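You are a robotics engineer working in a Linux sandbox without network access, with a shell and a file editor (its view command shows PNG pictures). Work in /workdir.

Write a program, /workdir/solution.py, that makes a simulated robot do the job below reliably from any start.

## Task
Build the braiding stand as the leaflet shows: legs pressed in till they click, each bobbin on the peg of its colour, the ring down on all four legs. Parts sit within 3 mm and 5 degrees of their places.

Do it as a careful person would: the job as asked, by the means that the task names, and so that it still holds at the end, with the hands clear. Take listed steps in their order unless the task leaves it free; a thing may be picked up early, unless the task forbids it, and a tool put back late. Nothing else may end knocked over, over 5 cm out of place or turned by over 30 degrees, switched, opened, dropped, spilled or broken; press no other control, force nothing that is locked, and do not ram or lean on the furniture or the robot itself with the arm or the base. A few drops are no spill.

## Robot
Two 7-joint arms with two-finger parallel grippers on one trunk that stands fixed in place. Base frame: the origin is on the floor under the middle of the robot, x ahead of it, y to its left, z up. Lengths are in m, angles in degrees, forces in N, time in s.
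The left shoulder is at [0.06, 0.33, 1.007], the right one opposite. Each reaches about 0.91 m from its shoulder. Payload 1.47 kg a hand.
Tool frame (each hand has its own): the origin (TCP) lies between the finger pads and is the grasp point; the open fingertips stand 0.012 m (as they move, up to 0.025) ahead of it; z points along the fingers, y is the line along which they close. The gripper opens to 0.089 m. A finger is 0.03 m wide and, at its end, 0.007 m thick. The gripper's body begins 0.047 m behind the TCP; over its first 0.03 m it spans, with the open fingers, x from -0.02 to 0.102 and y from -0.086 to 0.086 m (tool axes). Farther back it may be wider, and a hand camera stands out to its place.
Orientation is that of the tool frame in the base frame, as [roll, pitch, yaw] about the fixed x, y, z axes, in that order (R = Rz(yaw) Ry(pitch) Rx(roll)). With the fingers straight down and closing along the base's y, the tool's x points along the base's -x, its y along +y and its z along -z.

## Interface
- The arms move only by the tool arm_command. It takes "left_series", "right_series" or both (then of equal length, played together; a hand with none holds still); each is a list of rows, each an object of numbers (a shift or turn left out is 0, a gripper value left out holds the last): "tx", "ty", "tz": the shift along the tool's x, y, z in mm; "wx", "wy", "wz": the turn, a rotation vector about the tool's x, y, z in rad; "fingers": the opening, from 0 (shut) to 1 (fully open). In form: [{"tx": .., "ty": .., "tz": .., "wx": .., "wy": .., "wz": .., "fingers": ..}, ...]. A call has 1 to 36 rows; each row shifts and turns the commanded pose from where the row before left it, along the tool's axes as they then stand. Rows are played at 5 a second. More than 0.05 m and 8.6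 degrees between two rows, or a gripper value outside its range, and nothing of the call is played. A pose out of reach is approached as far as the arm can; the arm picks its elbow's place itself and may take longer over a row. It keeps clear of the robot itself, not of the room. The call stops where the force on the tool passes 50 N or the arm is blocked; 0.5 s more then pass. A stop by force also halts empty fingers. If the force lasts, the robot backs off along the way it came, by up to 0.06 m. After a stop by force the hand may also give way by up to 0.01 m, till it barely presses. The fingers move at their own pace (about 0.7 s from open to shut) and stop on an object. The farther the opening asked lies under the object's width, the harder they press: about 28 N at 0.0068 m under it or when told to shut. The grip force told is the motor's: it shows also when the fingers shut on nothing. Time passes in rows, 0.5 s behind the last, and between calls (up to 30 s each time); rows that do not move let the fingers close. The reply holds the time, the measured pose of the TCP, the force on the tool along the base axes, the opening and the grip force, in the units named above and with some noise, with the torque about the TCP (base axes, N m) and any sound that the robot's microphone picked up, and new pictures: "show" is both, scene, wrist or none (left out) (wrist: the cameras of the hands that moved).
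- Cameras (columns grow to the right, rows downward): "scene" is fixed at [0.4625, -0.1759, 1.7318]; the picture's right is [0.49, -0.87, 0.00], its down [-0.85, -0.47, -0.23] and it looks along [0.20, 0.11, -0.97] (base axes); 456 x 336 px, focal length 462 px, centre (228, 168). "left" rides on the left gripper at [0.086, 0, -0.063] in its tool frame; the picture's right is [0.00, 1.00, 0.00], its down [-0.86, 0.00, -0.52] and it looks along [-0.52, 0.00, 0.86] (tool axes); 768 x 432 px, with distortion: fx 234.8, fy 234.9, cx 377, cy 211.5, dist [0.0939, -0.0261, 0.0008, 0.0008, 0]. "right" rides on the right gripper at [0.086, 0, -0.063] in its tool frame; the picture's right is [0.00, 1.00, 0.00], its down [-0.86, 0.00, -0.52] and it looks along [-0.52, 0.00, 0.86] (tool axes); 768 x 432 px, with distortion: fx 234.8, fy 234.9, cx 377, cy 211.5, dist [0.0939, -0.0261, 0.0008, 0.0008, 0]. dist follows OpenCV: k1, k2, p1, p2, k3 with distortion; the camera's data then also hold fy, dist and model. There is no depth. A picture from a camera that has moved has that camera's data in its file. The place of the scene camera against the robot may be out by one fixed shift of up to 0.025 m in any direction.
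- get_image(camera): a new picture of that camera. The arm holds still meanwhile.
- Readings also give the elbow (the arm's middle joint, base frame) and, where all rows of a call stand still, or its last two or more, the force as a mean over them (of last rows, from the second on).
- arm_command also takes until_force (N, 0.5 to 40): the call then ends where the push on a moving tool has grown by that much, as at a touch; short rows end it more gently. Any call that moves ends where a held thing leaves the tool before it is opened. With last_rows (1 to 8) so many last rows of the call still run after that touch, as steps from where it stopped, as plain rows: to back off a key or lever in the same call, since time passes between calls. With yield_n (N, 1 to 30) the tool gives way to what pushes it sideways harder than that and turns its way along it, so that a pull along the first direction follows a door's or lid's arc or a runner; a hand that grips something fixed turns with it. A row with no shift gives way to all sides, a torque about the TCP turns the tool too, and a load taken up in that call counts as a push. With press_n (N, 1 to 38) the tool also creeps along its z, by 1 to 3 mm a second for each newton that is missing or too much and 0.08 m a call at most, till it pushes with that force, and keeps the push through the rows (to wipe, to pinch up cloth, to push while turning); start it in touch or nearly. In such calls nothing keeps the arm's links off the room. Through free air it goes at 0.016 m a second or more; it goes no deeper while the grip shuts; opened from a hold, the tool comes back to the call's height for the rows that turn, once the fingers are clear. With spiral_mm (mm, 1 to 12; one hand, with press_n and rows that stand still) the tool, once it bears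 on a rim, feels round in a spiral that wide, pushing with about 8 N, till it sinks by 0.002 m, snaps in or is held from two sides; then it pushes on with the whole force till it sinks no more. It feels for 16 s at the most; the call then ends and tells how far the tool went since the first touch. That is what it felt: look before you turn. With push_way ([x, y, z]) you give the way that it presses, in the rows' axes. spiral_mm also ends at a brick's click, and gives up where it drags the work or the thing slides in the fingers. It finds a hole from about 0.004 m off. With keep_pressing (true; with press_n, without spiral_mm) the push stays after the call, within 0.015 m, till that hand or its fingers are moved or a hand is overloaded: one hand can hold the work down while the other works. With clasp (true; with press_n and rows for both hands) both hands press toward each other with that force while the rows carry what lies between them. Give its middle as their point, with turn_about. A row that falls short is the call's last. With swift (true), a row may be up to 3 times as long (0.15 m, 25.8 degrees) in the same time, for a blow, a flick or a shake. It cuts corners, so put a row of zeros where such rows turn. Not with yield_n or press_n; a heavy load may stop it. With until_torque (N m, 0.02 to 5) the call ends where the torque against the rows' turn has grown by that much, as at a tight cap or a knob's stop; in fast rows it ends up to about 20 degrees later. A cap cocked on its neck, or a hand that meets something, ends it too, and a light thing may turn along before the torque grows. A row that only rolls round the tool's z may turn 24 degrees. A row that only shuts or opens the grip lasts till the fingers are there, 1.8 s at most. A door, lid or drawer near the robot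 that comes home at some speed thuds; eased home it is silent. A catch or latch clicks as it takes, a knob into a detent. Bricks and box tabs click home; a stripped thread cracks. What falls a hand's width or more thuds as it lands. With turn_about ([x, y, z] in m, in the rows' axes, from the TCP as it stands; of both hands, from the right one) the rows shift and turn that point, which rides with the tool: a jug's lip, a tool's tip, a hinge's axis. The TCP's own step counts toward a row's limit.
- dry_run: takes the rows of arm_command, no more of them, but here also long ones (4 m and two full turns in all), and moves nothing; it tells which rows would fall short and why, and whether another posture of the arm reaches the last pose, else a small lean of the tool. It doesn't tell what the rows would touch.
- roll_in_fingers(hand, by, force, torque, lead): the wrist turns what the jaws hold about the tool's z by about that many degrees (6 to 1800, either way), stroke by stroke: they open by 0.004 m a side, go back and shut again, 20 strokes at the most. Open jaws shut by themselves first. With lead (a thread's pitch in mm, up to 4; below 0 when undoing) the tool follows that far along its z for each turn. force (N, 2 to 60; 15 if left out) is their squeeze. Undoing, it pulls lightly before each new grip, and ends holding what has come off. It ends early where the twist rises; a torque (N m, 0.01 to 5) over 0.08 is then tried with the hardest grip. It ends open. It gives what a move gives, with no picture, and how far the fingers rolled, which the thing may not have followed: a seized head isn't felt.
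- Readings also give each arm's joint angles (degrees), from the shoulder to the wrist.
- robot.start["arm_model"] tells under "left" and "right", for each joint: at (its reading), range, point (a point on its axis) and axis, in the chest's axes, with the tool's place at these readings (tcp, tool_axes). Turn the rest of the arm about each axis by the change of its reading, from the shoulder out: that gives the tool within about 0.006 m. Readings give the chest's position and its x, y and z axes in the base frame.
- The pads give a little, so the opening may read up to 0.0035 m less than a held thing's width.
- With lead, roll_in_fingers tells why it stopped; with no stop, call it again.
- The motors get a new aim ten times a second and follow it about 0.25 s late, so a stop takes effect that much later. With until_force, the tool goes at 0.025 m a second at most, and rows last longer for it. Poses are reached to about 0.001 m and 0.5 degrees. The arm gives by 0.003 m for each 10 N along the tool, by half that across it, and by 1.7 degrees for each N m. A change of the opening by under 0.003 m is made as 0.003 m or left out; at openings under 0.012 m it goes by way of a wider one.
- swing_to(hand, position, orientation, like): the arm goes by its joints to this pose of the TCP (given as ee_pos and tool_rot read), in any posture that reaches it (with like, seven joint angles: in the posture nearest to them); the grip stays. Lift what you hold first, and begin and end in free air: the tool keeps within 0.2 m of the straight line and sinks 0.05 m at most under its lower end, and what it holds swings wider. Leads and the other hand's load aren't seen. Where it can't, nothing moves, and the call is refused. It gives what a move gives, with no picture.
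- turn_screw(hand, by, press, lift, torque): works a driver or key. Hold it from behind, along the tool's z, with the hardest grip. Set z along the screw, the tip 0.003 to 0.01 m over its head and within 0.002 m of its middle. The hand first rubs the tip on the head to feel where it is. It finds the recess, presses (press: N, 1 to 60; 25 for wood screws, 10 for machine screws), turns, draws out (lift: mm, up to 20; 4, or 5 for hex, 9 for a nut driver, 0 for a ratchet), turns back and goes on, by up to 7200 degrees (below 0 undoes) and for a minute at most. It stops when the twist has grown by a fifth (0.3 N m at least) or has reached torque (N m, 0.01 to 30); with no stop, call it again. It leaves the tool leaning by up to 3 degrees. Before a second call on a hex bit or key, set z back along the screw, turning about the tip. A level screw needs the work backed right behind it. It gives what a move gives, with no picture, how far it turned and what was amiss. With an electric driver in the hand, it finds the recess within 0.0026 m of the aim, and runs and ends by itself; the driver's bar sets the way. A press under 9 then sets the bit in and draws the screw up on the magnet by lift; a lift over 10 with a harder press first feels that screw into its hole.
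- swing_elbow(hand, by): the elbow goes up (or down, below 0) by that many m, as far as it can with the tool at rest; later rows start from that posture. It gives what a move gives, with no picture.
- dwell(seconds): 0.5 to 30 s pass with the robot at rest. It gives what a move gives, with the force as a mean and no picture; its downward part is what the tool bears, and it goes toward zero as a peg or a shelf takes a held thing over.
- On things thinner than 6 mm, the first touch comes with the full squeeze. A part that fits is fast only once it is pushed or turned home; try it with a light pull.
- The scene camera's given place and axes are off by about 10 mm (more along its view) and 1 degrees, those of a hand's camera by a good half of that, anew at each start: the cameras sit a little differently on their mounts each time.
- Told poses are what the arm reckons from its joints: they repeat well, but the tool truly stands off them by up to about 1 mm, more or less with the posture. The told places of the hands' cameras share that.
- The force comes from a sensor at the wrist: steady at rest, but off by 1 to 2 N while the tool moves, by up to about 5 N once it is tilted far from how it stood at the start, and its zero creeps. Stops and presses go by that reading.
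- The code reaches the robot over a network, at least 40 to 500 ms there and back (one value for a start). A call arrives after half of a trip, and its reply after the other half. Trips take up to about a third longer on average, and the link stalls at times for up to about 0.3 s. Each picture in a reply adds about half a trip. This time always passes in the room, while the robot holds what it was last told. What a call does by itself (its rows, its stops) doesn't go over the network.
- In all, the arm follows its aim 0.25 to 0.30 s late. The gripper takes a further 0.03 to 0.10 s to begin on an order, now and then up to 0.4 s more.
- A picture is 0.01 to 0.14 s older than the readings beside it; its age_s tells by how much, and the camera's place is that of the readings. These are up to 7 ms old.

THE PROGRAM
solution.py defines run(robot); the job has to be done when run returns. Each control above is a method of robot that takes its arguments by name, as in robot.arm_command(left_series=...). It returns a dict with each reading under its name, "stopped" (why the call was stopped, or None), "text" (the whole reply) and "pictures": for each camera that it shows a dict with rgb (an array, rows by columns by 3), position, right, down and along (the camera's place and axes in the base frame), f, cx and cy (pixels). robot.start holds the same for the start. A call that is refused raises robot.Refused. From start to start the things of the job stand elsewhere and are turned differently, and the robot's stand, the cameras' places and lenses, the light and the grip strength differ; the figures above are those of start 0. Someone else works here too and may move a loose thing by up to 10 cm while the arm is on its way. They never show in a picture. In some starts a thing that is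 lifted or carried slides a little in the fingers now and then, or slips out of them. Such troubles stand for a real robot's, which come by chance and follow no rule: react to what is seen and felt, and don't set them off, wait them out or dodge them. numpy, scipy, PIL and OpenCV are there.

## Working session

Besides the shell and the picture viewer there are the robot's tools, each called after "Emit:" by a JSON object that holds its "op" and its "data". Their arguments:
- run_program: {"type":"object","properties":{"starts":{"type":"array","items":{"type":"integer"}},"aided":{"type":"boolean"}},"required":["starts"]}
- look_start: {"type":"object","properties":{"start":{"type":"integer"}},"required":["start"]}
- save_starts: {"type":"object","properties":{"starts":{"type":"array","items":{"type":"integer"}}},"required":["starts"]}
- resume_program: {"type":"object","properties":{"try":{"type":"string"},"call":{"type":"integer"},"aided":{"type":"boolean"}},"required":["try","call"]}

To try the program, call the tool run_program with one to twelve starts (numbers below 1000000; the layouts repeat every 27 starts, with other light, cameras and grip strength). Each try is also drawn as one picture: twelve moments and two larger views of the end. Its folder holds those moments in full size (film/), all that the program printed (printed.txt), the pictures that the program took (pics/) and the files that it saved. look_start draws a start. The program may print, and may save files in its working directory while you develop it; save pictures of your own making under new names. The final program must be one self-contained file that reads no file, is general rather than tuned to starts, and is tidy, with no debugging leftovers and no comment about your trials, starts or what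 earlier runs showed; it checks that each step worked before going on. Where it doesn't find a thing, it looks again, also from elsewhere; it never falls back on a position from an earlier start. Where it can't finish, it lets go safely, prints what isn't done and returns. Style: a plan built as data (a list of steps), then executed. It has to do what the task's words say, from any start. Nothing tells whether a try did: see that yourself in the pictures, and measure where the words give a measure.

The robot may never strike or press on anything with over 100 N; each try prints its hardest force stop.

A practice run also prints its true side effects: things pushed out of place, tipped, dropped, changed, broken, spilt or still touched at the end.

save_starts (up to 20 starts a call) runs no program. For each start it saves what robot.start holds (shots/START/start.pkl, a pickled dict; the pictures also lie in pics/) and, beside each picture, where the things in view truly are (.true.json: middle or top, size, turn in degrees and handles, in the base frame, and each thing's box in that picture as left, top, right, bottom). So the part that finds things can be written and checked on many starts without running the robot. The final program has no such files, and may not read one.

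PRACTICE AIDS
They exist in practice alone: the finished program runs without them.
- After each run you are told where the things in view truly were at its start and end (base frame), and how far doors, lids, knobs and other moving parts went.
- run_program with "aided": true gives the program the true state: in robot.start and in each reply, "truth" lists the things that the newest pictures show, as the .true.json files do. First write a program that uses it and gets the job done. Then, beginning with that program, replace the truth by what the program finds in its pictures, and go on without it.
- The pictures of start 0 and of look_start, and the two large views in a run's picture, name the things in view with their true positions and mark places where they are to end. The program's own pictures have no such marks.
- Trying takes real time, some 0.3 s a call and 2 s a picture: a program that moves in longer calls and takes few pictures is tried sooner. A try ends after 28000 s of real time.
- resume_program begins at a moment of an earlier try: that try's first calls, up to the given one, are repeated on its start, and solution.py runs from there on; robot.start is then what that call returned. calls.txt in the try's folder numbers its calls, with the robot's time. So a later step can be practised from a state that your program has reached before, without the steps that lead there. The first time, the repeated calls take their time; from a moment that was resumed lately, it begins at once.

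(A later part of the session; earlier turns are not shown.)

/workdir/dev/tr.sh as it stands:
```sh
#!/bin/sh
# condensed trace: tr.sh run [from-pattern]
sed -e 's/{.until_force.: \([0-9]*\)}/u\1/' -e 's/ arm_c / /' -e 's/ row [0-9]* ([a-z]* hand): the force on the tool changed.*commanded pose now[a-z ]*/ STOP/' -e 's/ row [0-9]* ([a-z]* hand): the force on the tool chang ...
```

Emit:
{"op": "run_program", "data": {"starts": [0,5,13], "aided": true}}

```text
start 0: the program ran to its end; ended at 507 s after 273 calls; force stops 0; side effects: none; picture: runs/021_start0/film.png
truly, at the start (base frame, m): braiding stand base middle [0.662, -0.184, 0.763], turned -93.0 degrees; braiding bobbin middle [0.688, -0.013, 0.771], turned 14.0 degrees; braiding bobbin middle [0.669, 0.137, 0.76], turned 122.0 degrees; braiding bobbin middle [0.756, -0.03, 0.771], turned 115.0 degrees; braiding bobbin middle [0.63, -0.017, 0.771], turned -36.0 degrees; braiding ring middle [0.69, -0.414, 0.776], turned -77.0 degrees; stand leg middle [0.567, 0.049, 0.813], turned -86.0 degrees; stand leg middle [0.625, 0.053, 0.813], turned -86.0 degrees; stand leg middle [0.683, 0.057, 0.813], turned -86.0 degrees; stand leg middle [0.741, 0.061, 0.813], turned -86.0 degrees; spool pack middle [0.572, 0.325, 0.759], turned -95.0 degrees; spool pack middle [0.66, 0.325, 0.759], turned -84.0 degrees; spool pack middle [0.572, 0.419, 0.759], turned -86.0 degrees; mat middle [0.66, 0.372, 0.742], turned -90.0 degrees; spool pack middle [0.66, 0.419, 0.759], turned -92.0 degrees; leg board middle [0.656, 0.019, 0.755], turned -86.0 degrees
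truly, at the end (base frame, m): braiding stand base middle [0.654, -0.181, 0.763], turned -95.0 degrees; braiding bobbin middle [0.587, -0.101, 0.784], turned 0.0 degrees; braiding bobbin middle [0.573, -0.249, 0.784], turned 92.0 degrees; braiding bobbin middle [0.722, -0.262, 0.784], turned -159.0 degrees; braiding bobbin middle [0.734, -0.114, 0.784], turned -72.0 degrees; braiding ring middle [0.654, -0.181, 0.858], turned -95.0 degrees; stand leg middle [0.689, -0.224, 0.807], turned -112.0 degrees; stand leg middle [0.612, -0.217, 0.807], turned -95.0 degrees; stand leg middle [0.618, -0.139, 0.807], turned -104.0 degrees; stand leg middle [0.696, -0.146, 0.807], turned -109.0 degrees; spool pack middle [0.572, 0.325, 0.759], turned -95.0 degrees; spool pack middle [0.572, 0.419, 0.759], turned -86.0 degrees; spool pack middle [0.66, 0.325, 0.759], turned -84.0 degrees; spool pack middle [0.66, 0.419, 0.759], turned -92.0 degrees; mat middle [0.66, 0.372, 0.742], turned -90.0 degrees; ring rest middle [0.69, -0.414, 0.753], turned -77.0 degrees
The stand is built.

start 5: the program ran to its end; ended at 511 s after 275 calls; force stops 0; side effects: none; picture: runs/021_start5/film.png
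truly, at the start (base frame, m): braiding stand base middle [0.654, -0.055, 0.763], turned -89.0 degrees; braiding bobbin middle [0.679, 0.136, 0.771], turned 7.0 degrees; braiding bobbin middle [0.543, 0.068, 0.758], turned 178.0 degrees; braiding bobbin middle [0.737, 0.133, 0.771], turned 57.0 degrees; braiding bobbin middle [0.621, 0.139, 0.771], turned -43.0 degrees; braiding ring middle [0.632, -0.271, 0.776], turned -94.0 degrees; stand leg middle [0.567, 0.213, 0.813], turned -93.0 degrees; stand leg middle [0.625, 0.209, 0.813], turned -93.0 degrees; stand leg middle [0.683, 0.206, 0.813], turned -93.0 degrees; stand leg middle [0.741, 0.203, 0.813], turned -93.0 degrees; ring rest middle [0.632, -0.271, 0.753], turned -94.0 degrees; leg board middle [0.652, 0.172, 0.755], turned -93.0 degrees; spool pack middle [0.572, 0.475, 0.759], turned -95.0 degrees
truly, at the end (base frame, m): braiding stand base middle [0.644, -0.052, 0.763], turned -87.0 degrees; braiding bobbin middle [0.567, 0.019, 0.784], turned -6.0 degrees; braiding bobbin middle [0.574, -0.129, 0.784], turned 164.0 degrees; braiding bobbin middle [0.722, -0.123, 0.784], turned 100.0 degrees; braiding bobbin middle [0.715, 0.025, 0.784], turned -92.0 degrees; braiding ring middle [0.645, -0.051, 0.858], turned -87.0 degrees; stand leg middle [0.685, -0.089, 0.807], turned -118.0 degrees; stand leg middle [0.682, -0.011, 0.807], turned -112.0 degrees; stand leg middle [0.607, -0.092, 0.807], turned -114.0 degrees; stand leg middle [0.604, -0.014, 0.807], turned -104.0 degrees; spool pack middle [0.572, 0.475, 0.759], turned -95.0 degrees; calculator middle [0.3, -0.53, 0.81], turned 174.0 degrees; ring rest middle [0.632, -0.271, 0.753], turned -94.0 degrees; spool pack middle [0.66, 0.475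, 0.759], turned -84.0 degrees; spool pack middle [0.572, 0.569, 0.759], turned -86.0 degrees; rubber stamp middle [0.33, -0.65, 0.839], turned -172.0 degrees
press in the leg by the red peg: the base is not where it was.
The stand is built.

start 13: the program ran to its end; ended at 644 s after 323 calls; force stops 0; side effects: none; picture: runs/021_start13/film.png
truly, at the start (base frame, m): braiding stand base middle [0.663, -0.051, 0.763], turned -85.0 degrees; braiding bobbin middle [0.689, 0.136, 0.771], turned 10.0 degrees; braiding bobbin middle [0.507, 0.077, 0.76], turned 83.0 degrees; braiding bobbin middle [0.756, 0.087, 0.765], turned 99.0 degrees; braiding bobbin middle [0.631, 0.136, 0.771], turned -40.0 degrees; braiding ring middle [0.628, -0.304, 0.776], turned -68.0 degrees; stand leg middle [0.573, 0.206, 0.813], turned -90.0 degrees; stand leg middle [0.631, 0.206, 0.813], turned -90.0 degrees; stand leg middle [0.689, 0.206, 0.813], turned -90.0 degrees; stand leg middle [0.747, 0.206, 0.813], turned -90.0 degrees; ring rest middle [0.628, -0.304, 0.753], turned -68.0 degrees; leg board middle [0.66, 0.17, 0.755], turned -90.0 degrees; spool pack middle [0.572, 0.475, 0.759], turned -95.0 degrees
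truly, at the end (base frame, m): braiding stand base middle [0.646, -0.04, 0.763], turned -85.0 degrees; braiding bobbin middle [0.566, 0.027, 0.784], turned -1.0 degrees; braiding bobbin middle [0.579, -0.12, 0.784], turned 69.0 degrees; braiding bobbin middle [0.725, -0.108, 0.784], turned -92.0 degrees; braiding bobbin middle [0.713, 0.04, 0.784], turned -75.0 degrees; braiding ring middle [0.646, -0.04, 0.858], turned -85.0 degrees; stand leg middle [0.688, -0.076, 0.807], turned -105.0 degrees; stand leg middle [0.681, 0.002, 0.807], turned -105.0 degrees; stand leg middle [0.61, -0.083, 0.807], turned -110.0 degrees; stand leg middle [0.603, -0.005, 0.807], turned -103.0 degrees; spool pack middle [0.572, 0.475, 0.759], turned -95.0 degrees; calculator middle [0.3, -0.53, 0.81], turned 174.0 degrees; ring rest middle [0.628, -0.304, 0.753], turned -68.0 degrees; spool pack middle [0.66, 0.475, 0.759], turned -84.0 degrees; spool pack middle [0.572, 0.569, 0.759], turned -86.0 degrees; rubber stamp middle [0.33, -0.65, 0.839], turned -172.0 degrees
press in the leg by the red peg: the fingertips have missed the leg.
put the blue bobbin on its peg: the base is not where it was.
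The stand is built.
```

```bash
cd /workdir; for r in runs/021_*; do echo $r; grep -E "MISHAP|PRESS|RELAY|press_n|misfits|^real|Error" $r/trace.txt | cut -c1-200 | head -30; done
```

```text
runs/021_start0
100 196s arm_c l 5 {'press_n': 10} [0.6079 -0.2140 0.8099|-40.5 41.8 0.2] o21.7 F [ 5.6 -1.   8.7] J   the left tool went since the first touch: [-0.0102, 0.0049, -0.0012]
194 376s arm_c r 5 {'press_n': 10} [0.5709 -0.2492 0.8012|14.3 41.0 -0.1] o35.7 F [0.  0.3 1.2] J  row 5 (right hand): it sank and bears again, or is held from two sides; the commanded pose is now t t
   misfits [ 0.  -1.2  0. ] [ 0.  -1.6  0. ] [ 0.  -1.3  0. ] [ 0.  -1.5  0. ] [0.  0.7 0. ] [0.  0.2 0. ] [ 0.  -0.3  0. ] [ 0.  -0.4  0. ] clicked 4
   misfits [ 0.  -1.2  0. ] [ 0.  -1.6  0. ] [ 0.  -1.3  0. ] [ 0.  -1.5  0. ] [0.  0.2 0. ] [0.  0.7 0. ] [ 0.  -0.7  0. ] [ 0.  -0.4  0. ] [0.  0.2 0.1] clicked 4
real 557.468594789505 cpu 86.310963372
runs/021_start13
47 92s arm_c l 5 {'press_n': 10} [0.7024 -0.0834 0.8260|-25.5 40.1 -0.3] o21.6 F [ 0.3  0.3 -0.1] J  row 5 (left hand): it sank and bears again, or is held from two sides; the commanded pose is now th
77 154s arm_c l 5 {'press_n': 10} [0.6830 -0.0030 0.8121|-25.4 41.6 -0.3] o21.6 F [ 6.7 -2.8  6.5] J   the left tool went since the first touch: [-0.0113, 0.0026, -0.0013]
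104 213s arm_c l 5 {'press_n': 10} [0.6123 -0.0818 0.8088|-33.7 40.7 -1.1] o21.6 F [-2.4 -2.1  7.7] J   the left tool went since the first touch: [-0.0053, 0.0084, -0.0019]
   PRESS the leg by the red peg [0.  5.3 0.1] False
   MISHAP the fingertips have missed the leg
   PRESS the leg by the red peg [0.  4.1 0.1] False
   CHOOSE green bobbin left cost 26.4 RELAY [0.7615 0.0626 0.7834|6.2 15.0 -0.0] [0.5837 0.3152 0.7793|-60.1 30.0 0.0] 0.04
   CHOOSE green bobbin left cost 23.7 RELAY [0.7629 0.0623 0.8343|7.3 15.0 -0.2] [0.5842 0.3191 0.7795|-60.1 37.6 -0.0] 0.04
199 403s arm_c r 5 {'press_n': 10} [0.7240 -0.1311 0.7955|-87.7 -30.2 0.6] o35.5 F [6.9 2.2 8.3] J   the right tool went since the first touch: [-0.0063, -0.0049, -0.0032]
223 465s arm_c l 5 {'press_n': 10} [0.7098 0.0442 0.7976|-48.7 41.0 0.1] o35.5 F [-1.8 -1.8  7.2] J   the left tool went since the first touch: [-0.0054, 0.0088, -0.0014]
   MISHAP the base is not where it was
   misfits [ 0.  -0.7  0. ] [ 0.  -1.7  0. ] [ 0.  -1.2  0. ] [ 0.  -1.7  0. ] [0.  0.4 0. ] [0.  0.8 0. ] [ 0.  -0.4  0. ] [ 0.  -0.1  0. ] clicked 4
   misfits [ 0.  -0.7  0. ] [ 0.  -1.7  0. ] [ 0.  -1.2  0. ] [ 0.  -1.7  0. ] [0.  0.5 0. ] [0.  0.5 0. ] [ 0.  -0.3  0. ] [ 0.  -0.3  0. ] [ 0.  -0.   0.2] clicked 4
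real 785.7342698574066 cpu 102.835996008
runs/021_start5
74 140s arm_c l 5 {'press_n': 10} [0.6916 -0.0129 0.8148|-35.0 39.4 -0.2] o21.8 F [1.7 1.4 0.3] J  row 5 (left hand): it sank and bears again, or is held from two sides; the commanded pose is now th t
126 239s arm_c l 5 {'press_n': 10} [0.6011 -0.0115 0.8084|-25.0 41.4 -1.1] o21.8 F [ 6.2 -4.   5.7] J   the left tool went since the first touch: [-0.0117, 0.0033, -0.0009]
   MISHAP the base is not where it was
218 417s arm_c l 5 {'press_n': 10} [0.5655 0.0205 0.8004|-28.3 40.6 -0.1] o35.7 F [0.9 1.1 0.2] J  row 5 (left hand): it sank and bears again, or is held from two sides; the commanded pose is now th t
   misfits [ 0.  -2.2  0. ] [ 0.  -1.9  0. ] [ 0.  -1.8  0. ] [ 0.  -1.8  0.1] [0.  0.2 0. ] [ 0.  -0.5  0. ] [ 0.  -0.5  0. ] [ 0.  -0.6  0. ] clicked 4
   misfits [ 0.  -2.2  0. ] [ 0.  -1.9  0. ] [ 0.  -1.8  0. ] [ 0.  -1.8  0.1] [ 0.  -0.4  0. ] [0.  1.1 0. ] [ 0.  -0.5  0. ] [ 0.  -0.6  0. ] [ 0.  -0.3  0.3] clicked 4
real 589.1021752357483 cpu 88.427280337
```

```bash
cd /workdir; for r in 021_start0 021_start5 021_start13; do echo $r; dev/tr.sh $r | grep -B6 -A2 "press_n" | grep -vE "^ look|^--" | cut -c1-135 | sed 's/ J .*first touch/ went/; s/ J row 5.*/ SANK/' ; done | head -120
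```

```text
021_start0
96 176s l 3 u6 [.6184 -.2185 .8610|-39.7 40.1 -0.3] o21.7 F [1.2 1.3 -0.1]
 held 25 0.65 leg err[-1. -0.4 -0.1] t0.3/0 chg [0. -0.2 0.1 -0. 0. -0. ]
 slide_in [.6182 -.2180 .8108|-40.1 40.0 0.1]
98 179s l 3 u5 [.6189 -.2182 .8366|-40.1 40.2 0.3] o21.7 F [1. 1.5 0.1]
99 181s l 16 u8 [.6181 -.2186 .8224|-40.1 40.1 0.3] o21.7 F [0.8 1.4 -0.2] J STOP
100 196s l 5 {'press_n': 10} [.6079 -.2140 .8099|-40.5 41.8 0.2] o21.7 F [5.6 -1. 8.7] went: [-.0
101 198s l 11 u5 [.6080 -.2139 .8089|-40.4 41.7 0.1] o21.7 F [1. 2.1 1. ] J STOP: snap
102 199s l 1 [.6080 -.2139 .8088|-40.4 41.7 0.1] o30.4 F [1.2 1.9 0. ]
190 368s r 6 u6 [.5712 -.2493 .8505|14.2 40.1 0.0] o35.7 F [0.3 0.3 0.3]
 held 49 0.73 yellow bobbin err[0.3 0.3 0.9] t0.1/0 chg [-0.5 0. 0.9 0. -0. 0. ]
 slide_in [.5717 -.2490 .8011|14.4 39.9 -0.0]
192 371s r 2 u5 [.5726 -.2495 .8336|14.2 40.1 0.0] o35.7 F [0.3 0.4 0.4]
193 373s r 18 u8 [.5722 -.2492 .8210|14.2 40.0 0.0] o35.7 F [-0.3 0.2 0. ] J STOP
194 376s r 5 {'press_n': 10} [.5709 -.2492 .8012|14.3 41.0 -0.1] o35.7 F [0. 0.3 1.2] SANK
195 377s r 13 u5 [.5709 -.2492 .8012|14.3 41.0 -0.1] o35.7 F [0.2 0.1 0.7] J STOP
196 378s r 1 [.5710 -.2491 .8012|14.3 41.0 -0.1] o42.5 F [0. 0. 0.6]
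021_start5
70 131s l 3 u6 [.6914 -.0126 .8612|-35.1 40.1 -0.2] o21.8 F [1.6 1.4 -0.7]
 held 20 0.65 leg err[-0.3 0.4 -1. ] t0.3/2 chg [0.4 0. 0.2 0. -0.1 -0. ]
 slide_in [.6928 -.0135 .8142|-35.0 39.8 -0.4]
72 134s l 3 u5 [.6924 -.0137 .8390|-34.9 39.5 -0.5] o21.8 F [1.3 0.9 -1.3]
73 136s l 16 u8 [.6926 -.0132 .8284|-34.9 39.5 -0.6] o21.8 F [2.1 1.2 -0.5] J STOP
74 140s l 5 {'press_n': 10} [.6916 -.0129 .8148|-35.0 39.4 -0.2] o21.8 F [1.7 1.4 0.3] SANK
75 141s l 11 u5 [.6915 -.0127 .8148|-35.0 39.4 -0.2] o21.8 F [1.4 1.3 0.7] J STOP
76 142s l 2 [.6916 -.0127 .8147|-35.1 39.6 -0.2] o21.8 F [0.7 1. 4.4]
122 218s l 3 u6 [.6130 -.0144 .8598|-25.4 40.0 -0.5] o21.8 F [1.5 0.8 -0.9]
 held 32 0.64 leg err[0. -0.4 -1.8] t0.2/0 chg [0.2 0.1 0.1 0. -0.1 -0. ]
 slide_in [.6132 -.0145 .8097|-25.5 39.9 -0.4]
124 221s l 3 u5 [.6133 -.0153 .8355|-25.4 40.0 -0.5] o21.8 F [1.3 1. -1. ]
125 223s l 16 u8 [.6127 -.0143 .8216|-25.4 39.9 -0.4] o21.8 F [1.4 1.7 -0.6] J STOP
126 239s l 5 {'press_n': 10} [.6011 -.0115 .8084|-25.0 41.4 -1.1] o21.8 F [6.2 -4. 5.7] went: [-.
127 240s l 11 u5 [.6010 -.0114 .8086|-25.0 41.6 -1.0] o21.8 F [1.8 0.9 0.7] J STOP
128 241s l 2 [.6008 -.0113 .8084|-24.9 41.8 -1.2] o21.8 F [0.8 0.9 4.5]
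214 409s l 4 u6 [.5656 .0210 .8500|-28.5 40.1 0.1] o35.7 F [1.4 0.9 -1.1]
 held 56 0.72 red bobbin err[0.5 -1. -0.5] t0.1/0 chg [0.2 0.7 -0.9 0. 0. 0. ]
 slide_in [.5661 .0203 .8010|-28.4 40.1 -0.1]
216 411s l 2 u5 [.5665 .0202 .8328|-28.5 40.1 0.1] o35.7 F [1.3 1.4 -0.8]
217 413s l 18 u8 [.5661 .0200 .8207|-28.5 40.0 0.1] o35.7 F [1.3 1.2 -1.1] J STOP
218 417s l 5 {'press_n': 10} [.5655 .0205 .8004|-28.3 40.6 -0.1] o35.7 F [0.9 1.1 0.2] SANK
219 418s l 13 u5 [.5655 .0206 .8004|-28.3 40.6 -0.1] o35.7 F [1.6 1.1 -0.3] J STOP
220 419s l 1 [.5655 .0205 .8004|-28.3 40.6 -0.1] o42.8 F [1.5 1.2 -0.7]
021_start13
43 83s l 4 u6 [.7033 -.0828 .8745|-25.5 40.1 -0.2] o21.6 F [0. 0.2 -0.6]
 held 14 0.66 leg err[-1.8 -0.8 1.6] t0.4/1 chg [-0.1 -0.1 0.2 0. -0.1 -0. ]
 slide_in [.7025 -.0836 .8253|-25.2 39.9 -0.4]
45 87s l 3 u5 [.7027 -.0837 .8510|-25.5 40.1 -0.2] o21.6 F [0.3 0.3 -0.7]
46 89s l 16 u8 [.7031 -.0840 .8389|-25.5 40.0 -0.3] o21.6 F [-0.4 0.5 -0.2] J STOP
47 92s l 5 {'press_n': 10} [.7024 -.0834 .8260|-25.5 40.1 -0.3] o21.6 F [0.3 0.3 -0.1] SANK
48 93s l 11 u5 [.7023 -.0834 .8259|-25.5 40.1 -0.3] o21.6 F [0. 0.5 1.2] J STOP
49 94s l 2 [.7024 -.0836 .8258|-25.5 40.2 -0.3] o21.6 F [-1.6 1.7 4.3]
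73 132s l 3 u6 [.6946 -.0055 .8616|-25.8 40.0 -0.3] o21.6 F [0.4 0.3 -0.8]
 held 20 0.67 leg err[-2.3 -0.7 0.8] t0.2/0 chg [0.3 -0.1 -1.9 0. -0.1 -0. ]
 slide_in [.6945 -.0058 .8127|-25.8 39.9 -0.3]
75 136s l 3 u5 [.6945 -.0053 .8378|-25.8 40.0 -0.3] o21.6 F [0.7 0.3 -0.7]
76 138s l 16 u8 [.6942 -.0055 .8252|-25.8 40.0 -0.4] o21.6 F [0.4 0. -1.1] J STOP
77 154s l 5 {'press_n': 10} [.6830 -.0030 .8121|-25.4 41.6 -0.3] o21.6 F [6.7 -2.8 6.5] went: [-.
78 155s l 11 u5 [.6831 -.0030 .8126|-25.4 41.6 -0.4] o21.6 F [0.4 0.4 0.5] J STOP
79 156s l 2 [.6829 -.0029 .8124|-25.4 41.8 -0.5] o21.6 F [-0.6 0.7 4.5]
100 191s l 3 u6 [.6169 -.0899 .8579|-33.4 40.3 0.0] o21.6 F [0.8 0.3 -0.7]
 held 26 0.68 leg err[-2.2 -1.2 0.9] t0.4/0 chg [0.3 -0.2 -0.2 0.1 -0.1 0. ]
 slide_in [.6176 -.0898 .8106|-33.1 40.0 -0.3]
102 194s l 3 u5 [.6178 -.0900 .8368|-33.1 40.0 -0.6] o21.6 F [0.6 0.4 -0.9]
103 196s l 16 u8 [.6178 -.0903 .8225|-33.1 40.0 -0.5] o21.6 F [0.8 0.5 -1.1] J STOP
104 213s l 5 {'press_n': 10} [.6123 -.0818 .8088|-33.7 40.7 -1.1] o21.6 F [-2.4 -2.1 7.7] went: [
105 214s l 11 u5 [.6122 -.0817 .8089|-33.6 40.9 -1.2] o21.6 F [0.2 0. 0.8] J STOP
106 216s l 2 [.6121 -.0816 .8088|-33.7 41.1 -1.2] o21.6 F [-0.7 0.3 4.3]
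195 380s r 6 u6 [.7286 -.1224 .8475|-90.1 -30.0 0.3] o36.0 F [0. 2.1 0.5]
 held 49 0.6 green bobbin err[0.3 -4.9 3.1] t0.3/0 chg [-0.2 0.4 0.2 -0. -0. -0. ]
 slide_in [.7297 -.1245 .7973|-89.9 -29.9 -0.1]
197 383s r 2 u5 [.7296 -.1249 .8298|-89.8 -29.9 -0.2] o36.0 F [0. 2.3 0.6]
198 385s r 18 u8 [.7303 -.1260 .8182|-89.8 -29.8 -0.3] o36.0 F [-0.7 1.7 0.5] J STOP
199 403s r 5 {'press_n': 10} [.7240 -.1311 .7955|-87.7 -30.2 0.6] o35.5 F [6.9 2.2 8.3] went: [-
200 404s r 13 u5 [.7240 -.1311 .7954|-87.6 -30.3 0.5] o35.5 F [0.1 2.4 1.6] J STOP
201 406s r 1 [.7240 -.1311 .7954|-87.6 -30.3 0.5] o43.7 F [-0.3 2.3 0.6]
219 442s l 4 u6 [.7173 .0339 .8477|-46.1 39.9 -0.2] o35.5 F [0.2 0.5 -1.3]
 held 55 0.66 blue bobbin err[-2.4 -0.5 1.1] t0.2/0 chg [0.2 0. -0.4 0. 0. -0. ]
 slide_in [.7159 .0360 .7980|-46.3 40.1 0.1]
221 445s l 2 u5 [.7153 .0354 .8296|-46.5 40.1 0.4] o35.5 F [0.2 0.5 -1.3]
222 447s l 18 u8 [.7148 .0350 .8186|-46.5 40.1 0.3] o35.5 F [-0.1 0.4 -1.6] J STOP
223 465s l 5 {'press_n': 10} [.7098 .0442 .7976|-48.7 41.0 0.1] o35.5 F [-1.8 -1.8 7.2] went: [-.
224 466s l 13 u5 [.7099 .0442 .7975|-48.6 41.0 0.1] o35.5 F [0.4 0. -1.5] J STOP
225 467s l 1 [.7100 .0442 .7976|-48.6 41.0 0.1] o42.4 F [0.3 0.3 -1.1]
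```

```bash
cd /workdir; dev/tr.sh 021_start13 | sed -n '/== press in the leg by the red/,/== put the blue/p' | grep -v " swing " | cut -c1-150 | sed 's/ F \[[^]]*\]//' | sed -n '18,140p'
```

```text
129 251s l 4 u6 [.6039 -.0034 .8727|-24.3 40.1 -0.1] o21.6
 held 32 0.65 leg err[-1.8 -1.2 -1.7] t0.3/0 chg [-0.3 -0.2 -2.6 0. -0.1 -0. ]
 look 32 base err[-1.6 -0.5 1.4] t0.0/0 y-0.2
 slide_in [.6032 -.0042 .8259|-24.3 39.9 -0.3]
131 254s l 3 u5 [.6028 -.0043 .8511|-24.3 40.1 -0.1] o21.6
132 256s l 16 u8 [.6030 -.0044 .8357|-24.3 40.0 -0.1] o21.6 J STOP
133 257s l 2 [.6027 -.0040 .8315|-24.3 40.1 -0.2] o21.6
134 258s l 3 [.6026 -.0039 .8325|-24.3 40.1 -0.1] o21.6
135 259s l 1 [.6026 -.0039 .8325|-24.3 40.1 -0.1] o29.5
136 261s l 5 [.6028 -.0041 .9017|-24.3 40.1 -0.1] o29.5
 look 33 base err[-1.2 -0.4 1.2] t0.1/0 y-0.2; leg err[-1.2 -1. 5.5] t0.1/0
 find 4 green bobbin err[-1.4 0.2 2.2] t90.0/90
 PRESS the leg by the red peg [0. 5.3 0.1] False
139 264s l 2 [.6037 -.0038 .9290|-24.3 40.1 -0.1] o29.5
140 267s l 7 [.6149 -.0132 .9292|-30.0 10.0 0.0] o0.0
 look 34 base err[-0.6 -0.5 1.7] t0.0/0 y-0.3; leg err[-0.6 -0.9 4.8] t0.1/0
142 269s l 3 [.6153 -.0120 .9080|-29.9 10.0 0.0] o0.0
143 271s l 7 u4 [.6162 -.0127 .8929|-29.9 10.2 0.0] o0.0
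144 273s l 5 [.6154 -.0123 .9598|-29.9 10.0 0.0] o0.0
 look 35 
 MISHAP the fingertips have missed the leg
 PRESS the leg by the red peg [0. 4.1 0.1] False
147 275s l 2 [.6150 -.0128 .9596|-35.0 10.0 -0.0] o0.0
148 276s l 3 [.6138 -.0141 .9596|-45.2 10.0 0.1] o0.0
 look 36 base err[-0.3 -0.4 1.6] t0.0/0 y-0.3; leg err[-0.3 -0.8 3.8] t0.1/0
150 279s l 3 u6 [.6139 -.0142 .9281|-45.2 10.0 0.1] o0.0
 look 37 base err[-0.6 -0.1 1.8] t0.1/0 y-0.3; leg err[-0.6 -0.6 3.5] t0.1/0
152 281s l 3 [.6141 -.0144 .9070|-45.2 10.0 0.1] o0.0
153 283s l 8 u4 [.6142 -.0143 .8929|-45.2 10.0 0.1] o0.0 J STOP
154 284s l 2 [.6137 -.0139 .8928|-45.2 10.2 0.2] o0.0
155 286s l 2 [.6148 -.0143 .8928|-45.1 10.2 -0.2] o0.0
156 287s l 2 [.6137 -.0146 .8917|-45.1 9.9 0.5] o0.0 J heard: snap
157 288s l 3 [.6131 -.0140 .8917|-45.1 9.9 0.2] o0.0
158 290s l 5 [.6129 -.0144 .9617|-45.0 9.9 0.2] o0.0
 look 38 base err[-0.3 0.1 1.6] t0.0/0 y-0.3; leg err[-0.3 -0.4 1.9] t0.1/0
== put the green bobbin on its peg
 CHOOSE green bobbin left cost 26.4 RELAY [.7615 .0626 .7834|6.2 15.0 -0.0] [.5837 .3152 .7793|-60.1 30.0 0.0] 0.04
161 299s l 9 [.7533 .0662 .9615|6.1 14.9 -0.1] o57.6
 look 39 green bobbin err[0.1 -0.2 2.9] t90.0/90
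163 305s l 7 u6 [.7609 .0627 .8531|6.5 14.9 -0.1] o57.6
 look 40 green bobbin err[0.1 -0.7 3.5] t90.0/90
165 306s l 2 [.7630 .0616 .8448|7.3 15.0 -0.2] o57.6
166 310s l 5 u6 [.7628 .0619 .7840|7.2 15.0 -0.2] o57.6
167 311s l 1 [.7628 .0619 .7840|7.2 15.0 -0.2] o40.0
168 313s l 6 [.7629 .0623 .8343|7.3 15.0 -0.2] o40.0
 held 41 0.48 green bobbin err[-1. -1.4 1.1] t89.8/90 chg [-0.1 -2.4 -2. 0. 0. -0. ]
 look 41 
 CHOOSE green bobbin left cost 23.7 RELAY [.7629 .0623 .8343|7.3 15.0 -0.2] [.5842 .3191 .7795|-60.1 37.6 -0.0] 0.04
171 323s l 17 [.5833 .3184 .8807|-60.1 37.3 0.3] o40.0 J [-31 11 23 125 50 40 -107] 
 held 42 0.48 green bobbin err[-2.1 0.7 2.2] t89.8/90 chg [1.1 -0.6 -3.4 -0. 0. 0. ]
 look 42 
173 326s l 4 u6 [.5836 .3188 .8296|-60.1 37.7 0.2] o40.0
 held 43 0.5 green bobbin err[-2.2 0.2 1.6] t89.8/90 chg [-0.4 0.3 -0.6 -0. 0. 0. ]
 look 43 
175 329s l 3 u5 [.5832 .3191 .7957|-60.0 37.7 0.2] o40.0
176 332s l 10 u3 [.5834 .3193 .7843|-60.0 37.7 0.2] o40.0 J STOP
177 333s l 1 [.5835 .3193 .7842|-59.7 37.6 -0.4] o47.5
178 334s l 5 [.5834 .3194 .8542|-59.7 37.6 -0.4] o47.5
 look 44 green bobbin err[-2.3 -0.3 3.4] t90.0/90
 CHOOSE green bobbin right cost 12.4 final [.5770 .3014 .7709|30.4 60.0 -0.0] [.7297 -.1203 .7980|-90.0 -30.0 0.0] .0356
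180 341s l 7 [.5835 .3190 1.0208|-60.0 37.5 -0.3] o47.5
183 349s r 24 [.5768 .3016 1.0203|29.9 60.0 0.4] o52.8 J [-96 -52 133 76 14 8 25] 
 look 45 green bobbin err[-1.1 -0.9 4.6] t90.0/90
185 357s r 10 u6 [.5770 .3011 .8404|29.9 60.0 0.3] o52.8
 look 46 green bobbin err[-1.8 -1.4 6.6] t90.0/90
187 359s r 2 [.5775 .3003 .8341|29.9 60.0 0.3] o52.8
188 362s r 5 u6 [.5779 .3002 .7734|29.9 60.0 0.3] o52.8
189 364s r 1 [.5777 .3007 .7739|30.6 60.0 -0.5] o36.0
190 366s r 6 [.5777 .3002 .8242|30.7 59.9 -0.6] o36.0
 held 47 0.6 green bobbin err[-2.3 -1.6 4.5] t89.9/90 chg [-0.8 -0. -2.2 0. -0. 0. ]
 look 47 
 CHOOSE green bobbin right cost 7.8 final [.5777 .3002 .8242|30.7 59.9 -0.6] [.7293 -.1225 .7974|-90.0 -30.0 0.0] 0.036
193 375s r 35 [.7284 -.1224 .9380|-89.6 -30.0 0.3] o36.0 J [-152 -52 140 57 60 83 79] 
 held 48 0.54 green bobbin err[1.2 -5.3 3.3] t0.3/0 chg [0.4 -0.5 0.1 0. -0. 0. ]
 look 48 base err[-0.1 -2.7 1.2] t0.2/0 y-0.2
195 380s r 6 u6 [.7286 -.1224 .8475|-90.1 -30.0 0.3] o36.0
 held 49 0.6 green bobbin err[0.3 -4.9 3.1] t0.3/0 chg [-0.2 0.4 0.2 -0. -0. -0. ]
 look 49 base err[-0. -2.6 1.8] t0.2/0 y-0.1
 slide_in [.7297 -.1245 .7973|-89.9 -29.9 -0.1]
197 383s r 2 u5 [.7296 -.1249 .8298|-89.8 -29.9 -0.2] o36.0
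198 385s r 18 u8 [.7303 -.1260 .8182|-89.8 -29.8 -0.3] o36.0 J STOP
199 403s r 5 {'press_n': 10} [.7240 -.1311 .7955|-87.7 -30.2 0.6] o35.5 J the right tool went since the first touch: [-.0063, -.0049, 
200 404s r 13 u5 [.7240 -.1311 .7954|-87.6 -30.3 0.5] o35.5 J STOP
201 406s r 1 [.7240 -.1311 .7954|-87.6 -30.3 0.5] o43.7
202 407s r 5 [.7237 -.1305 .8651|-87.6 -30.3 0.5] o43.7
 look 50 base err[0.4 -2.3 1.5] t0.2/0 y-0.3; green bobbin err[1. -2.8 1.7] t0.1/0
== put the blue bobbin on its peg
```

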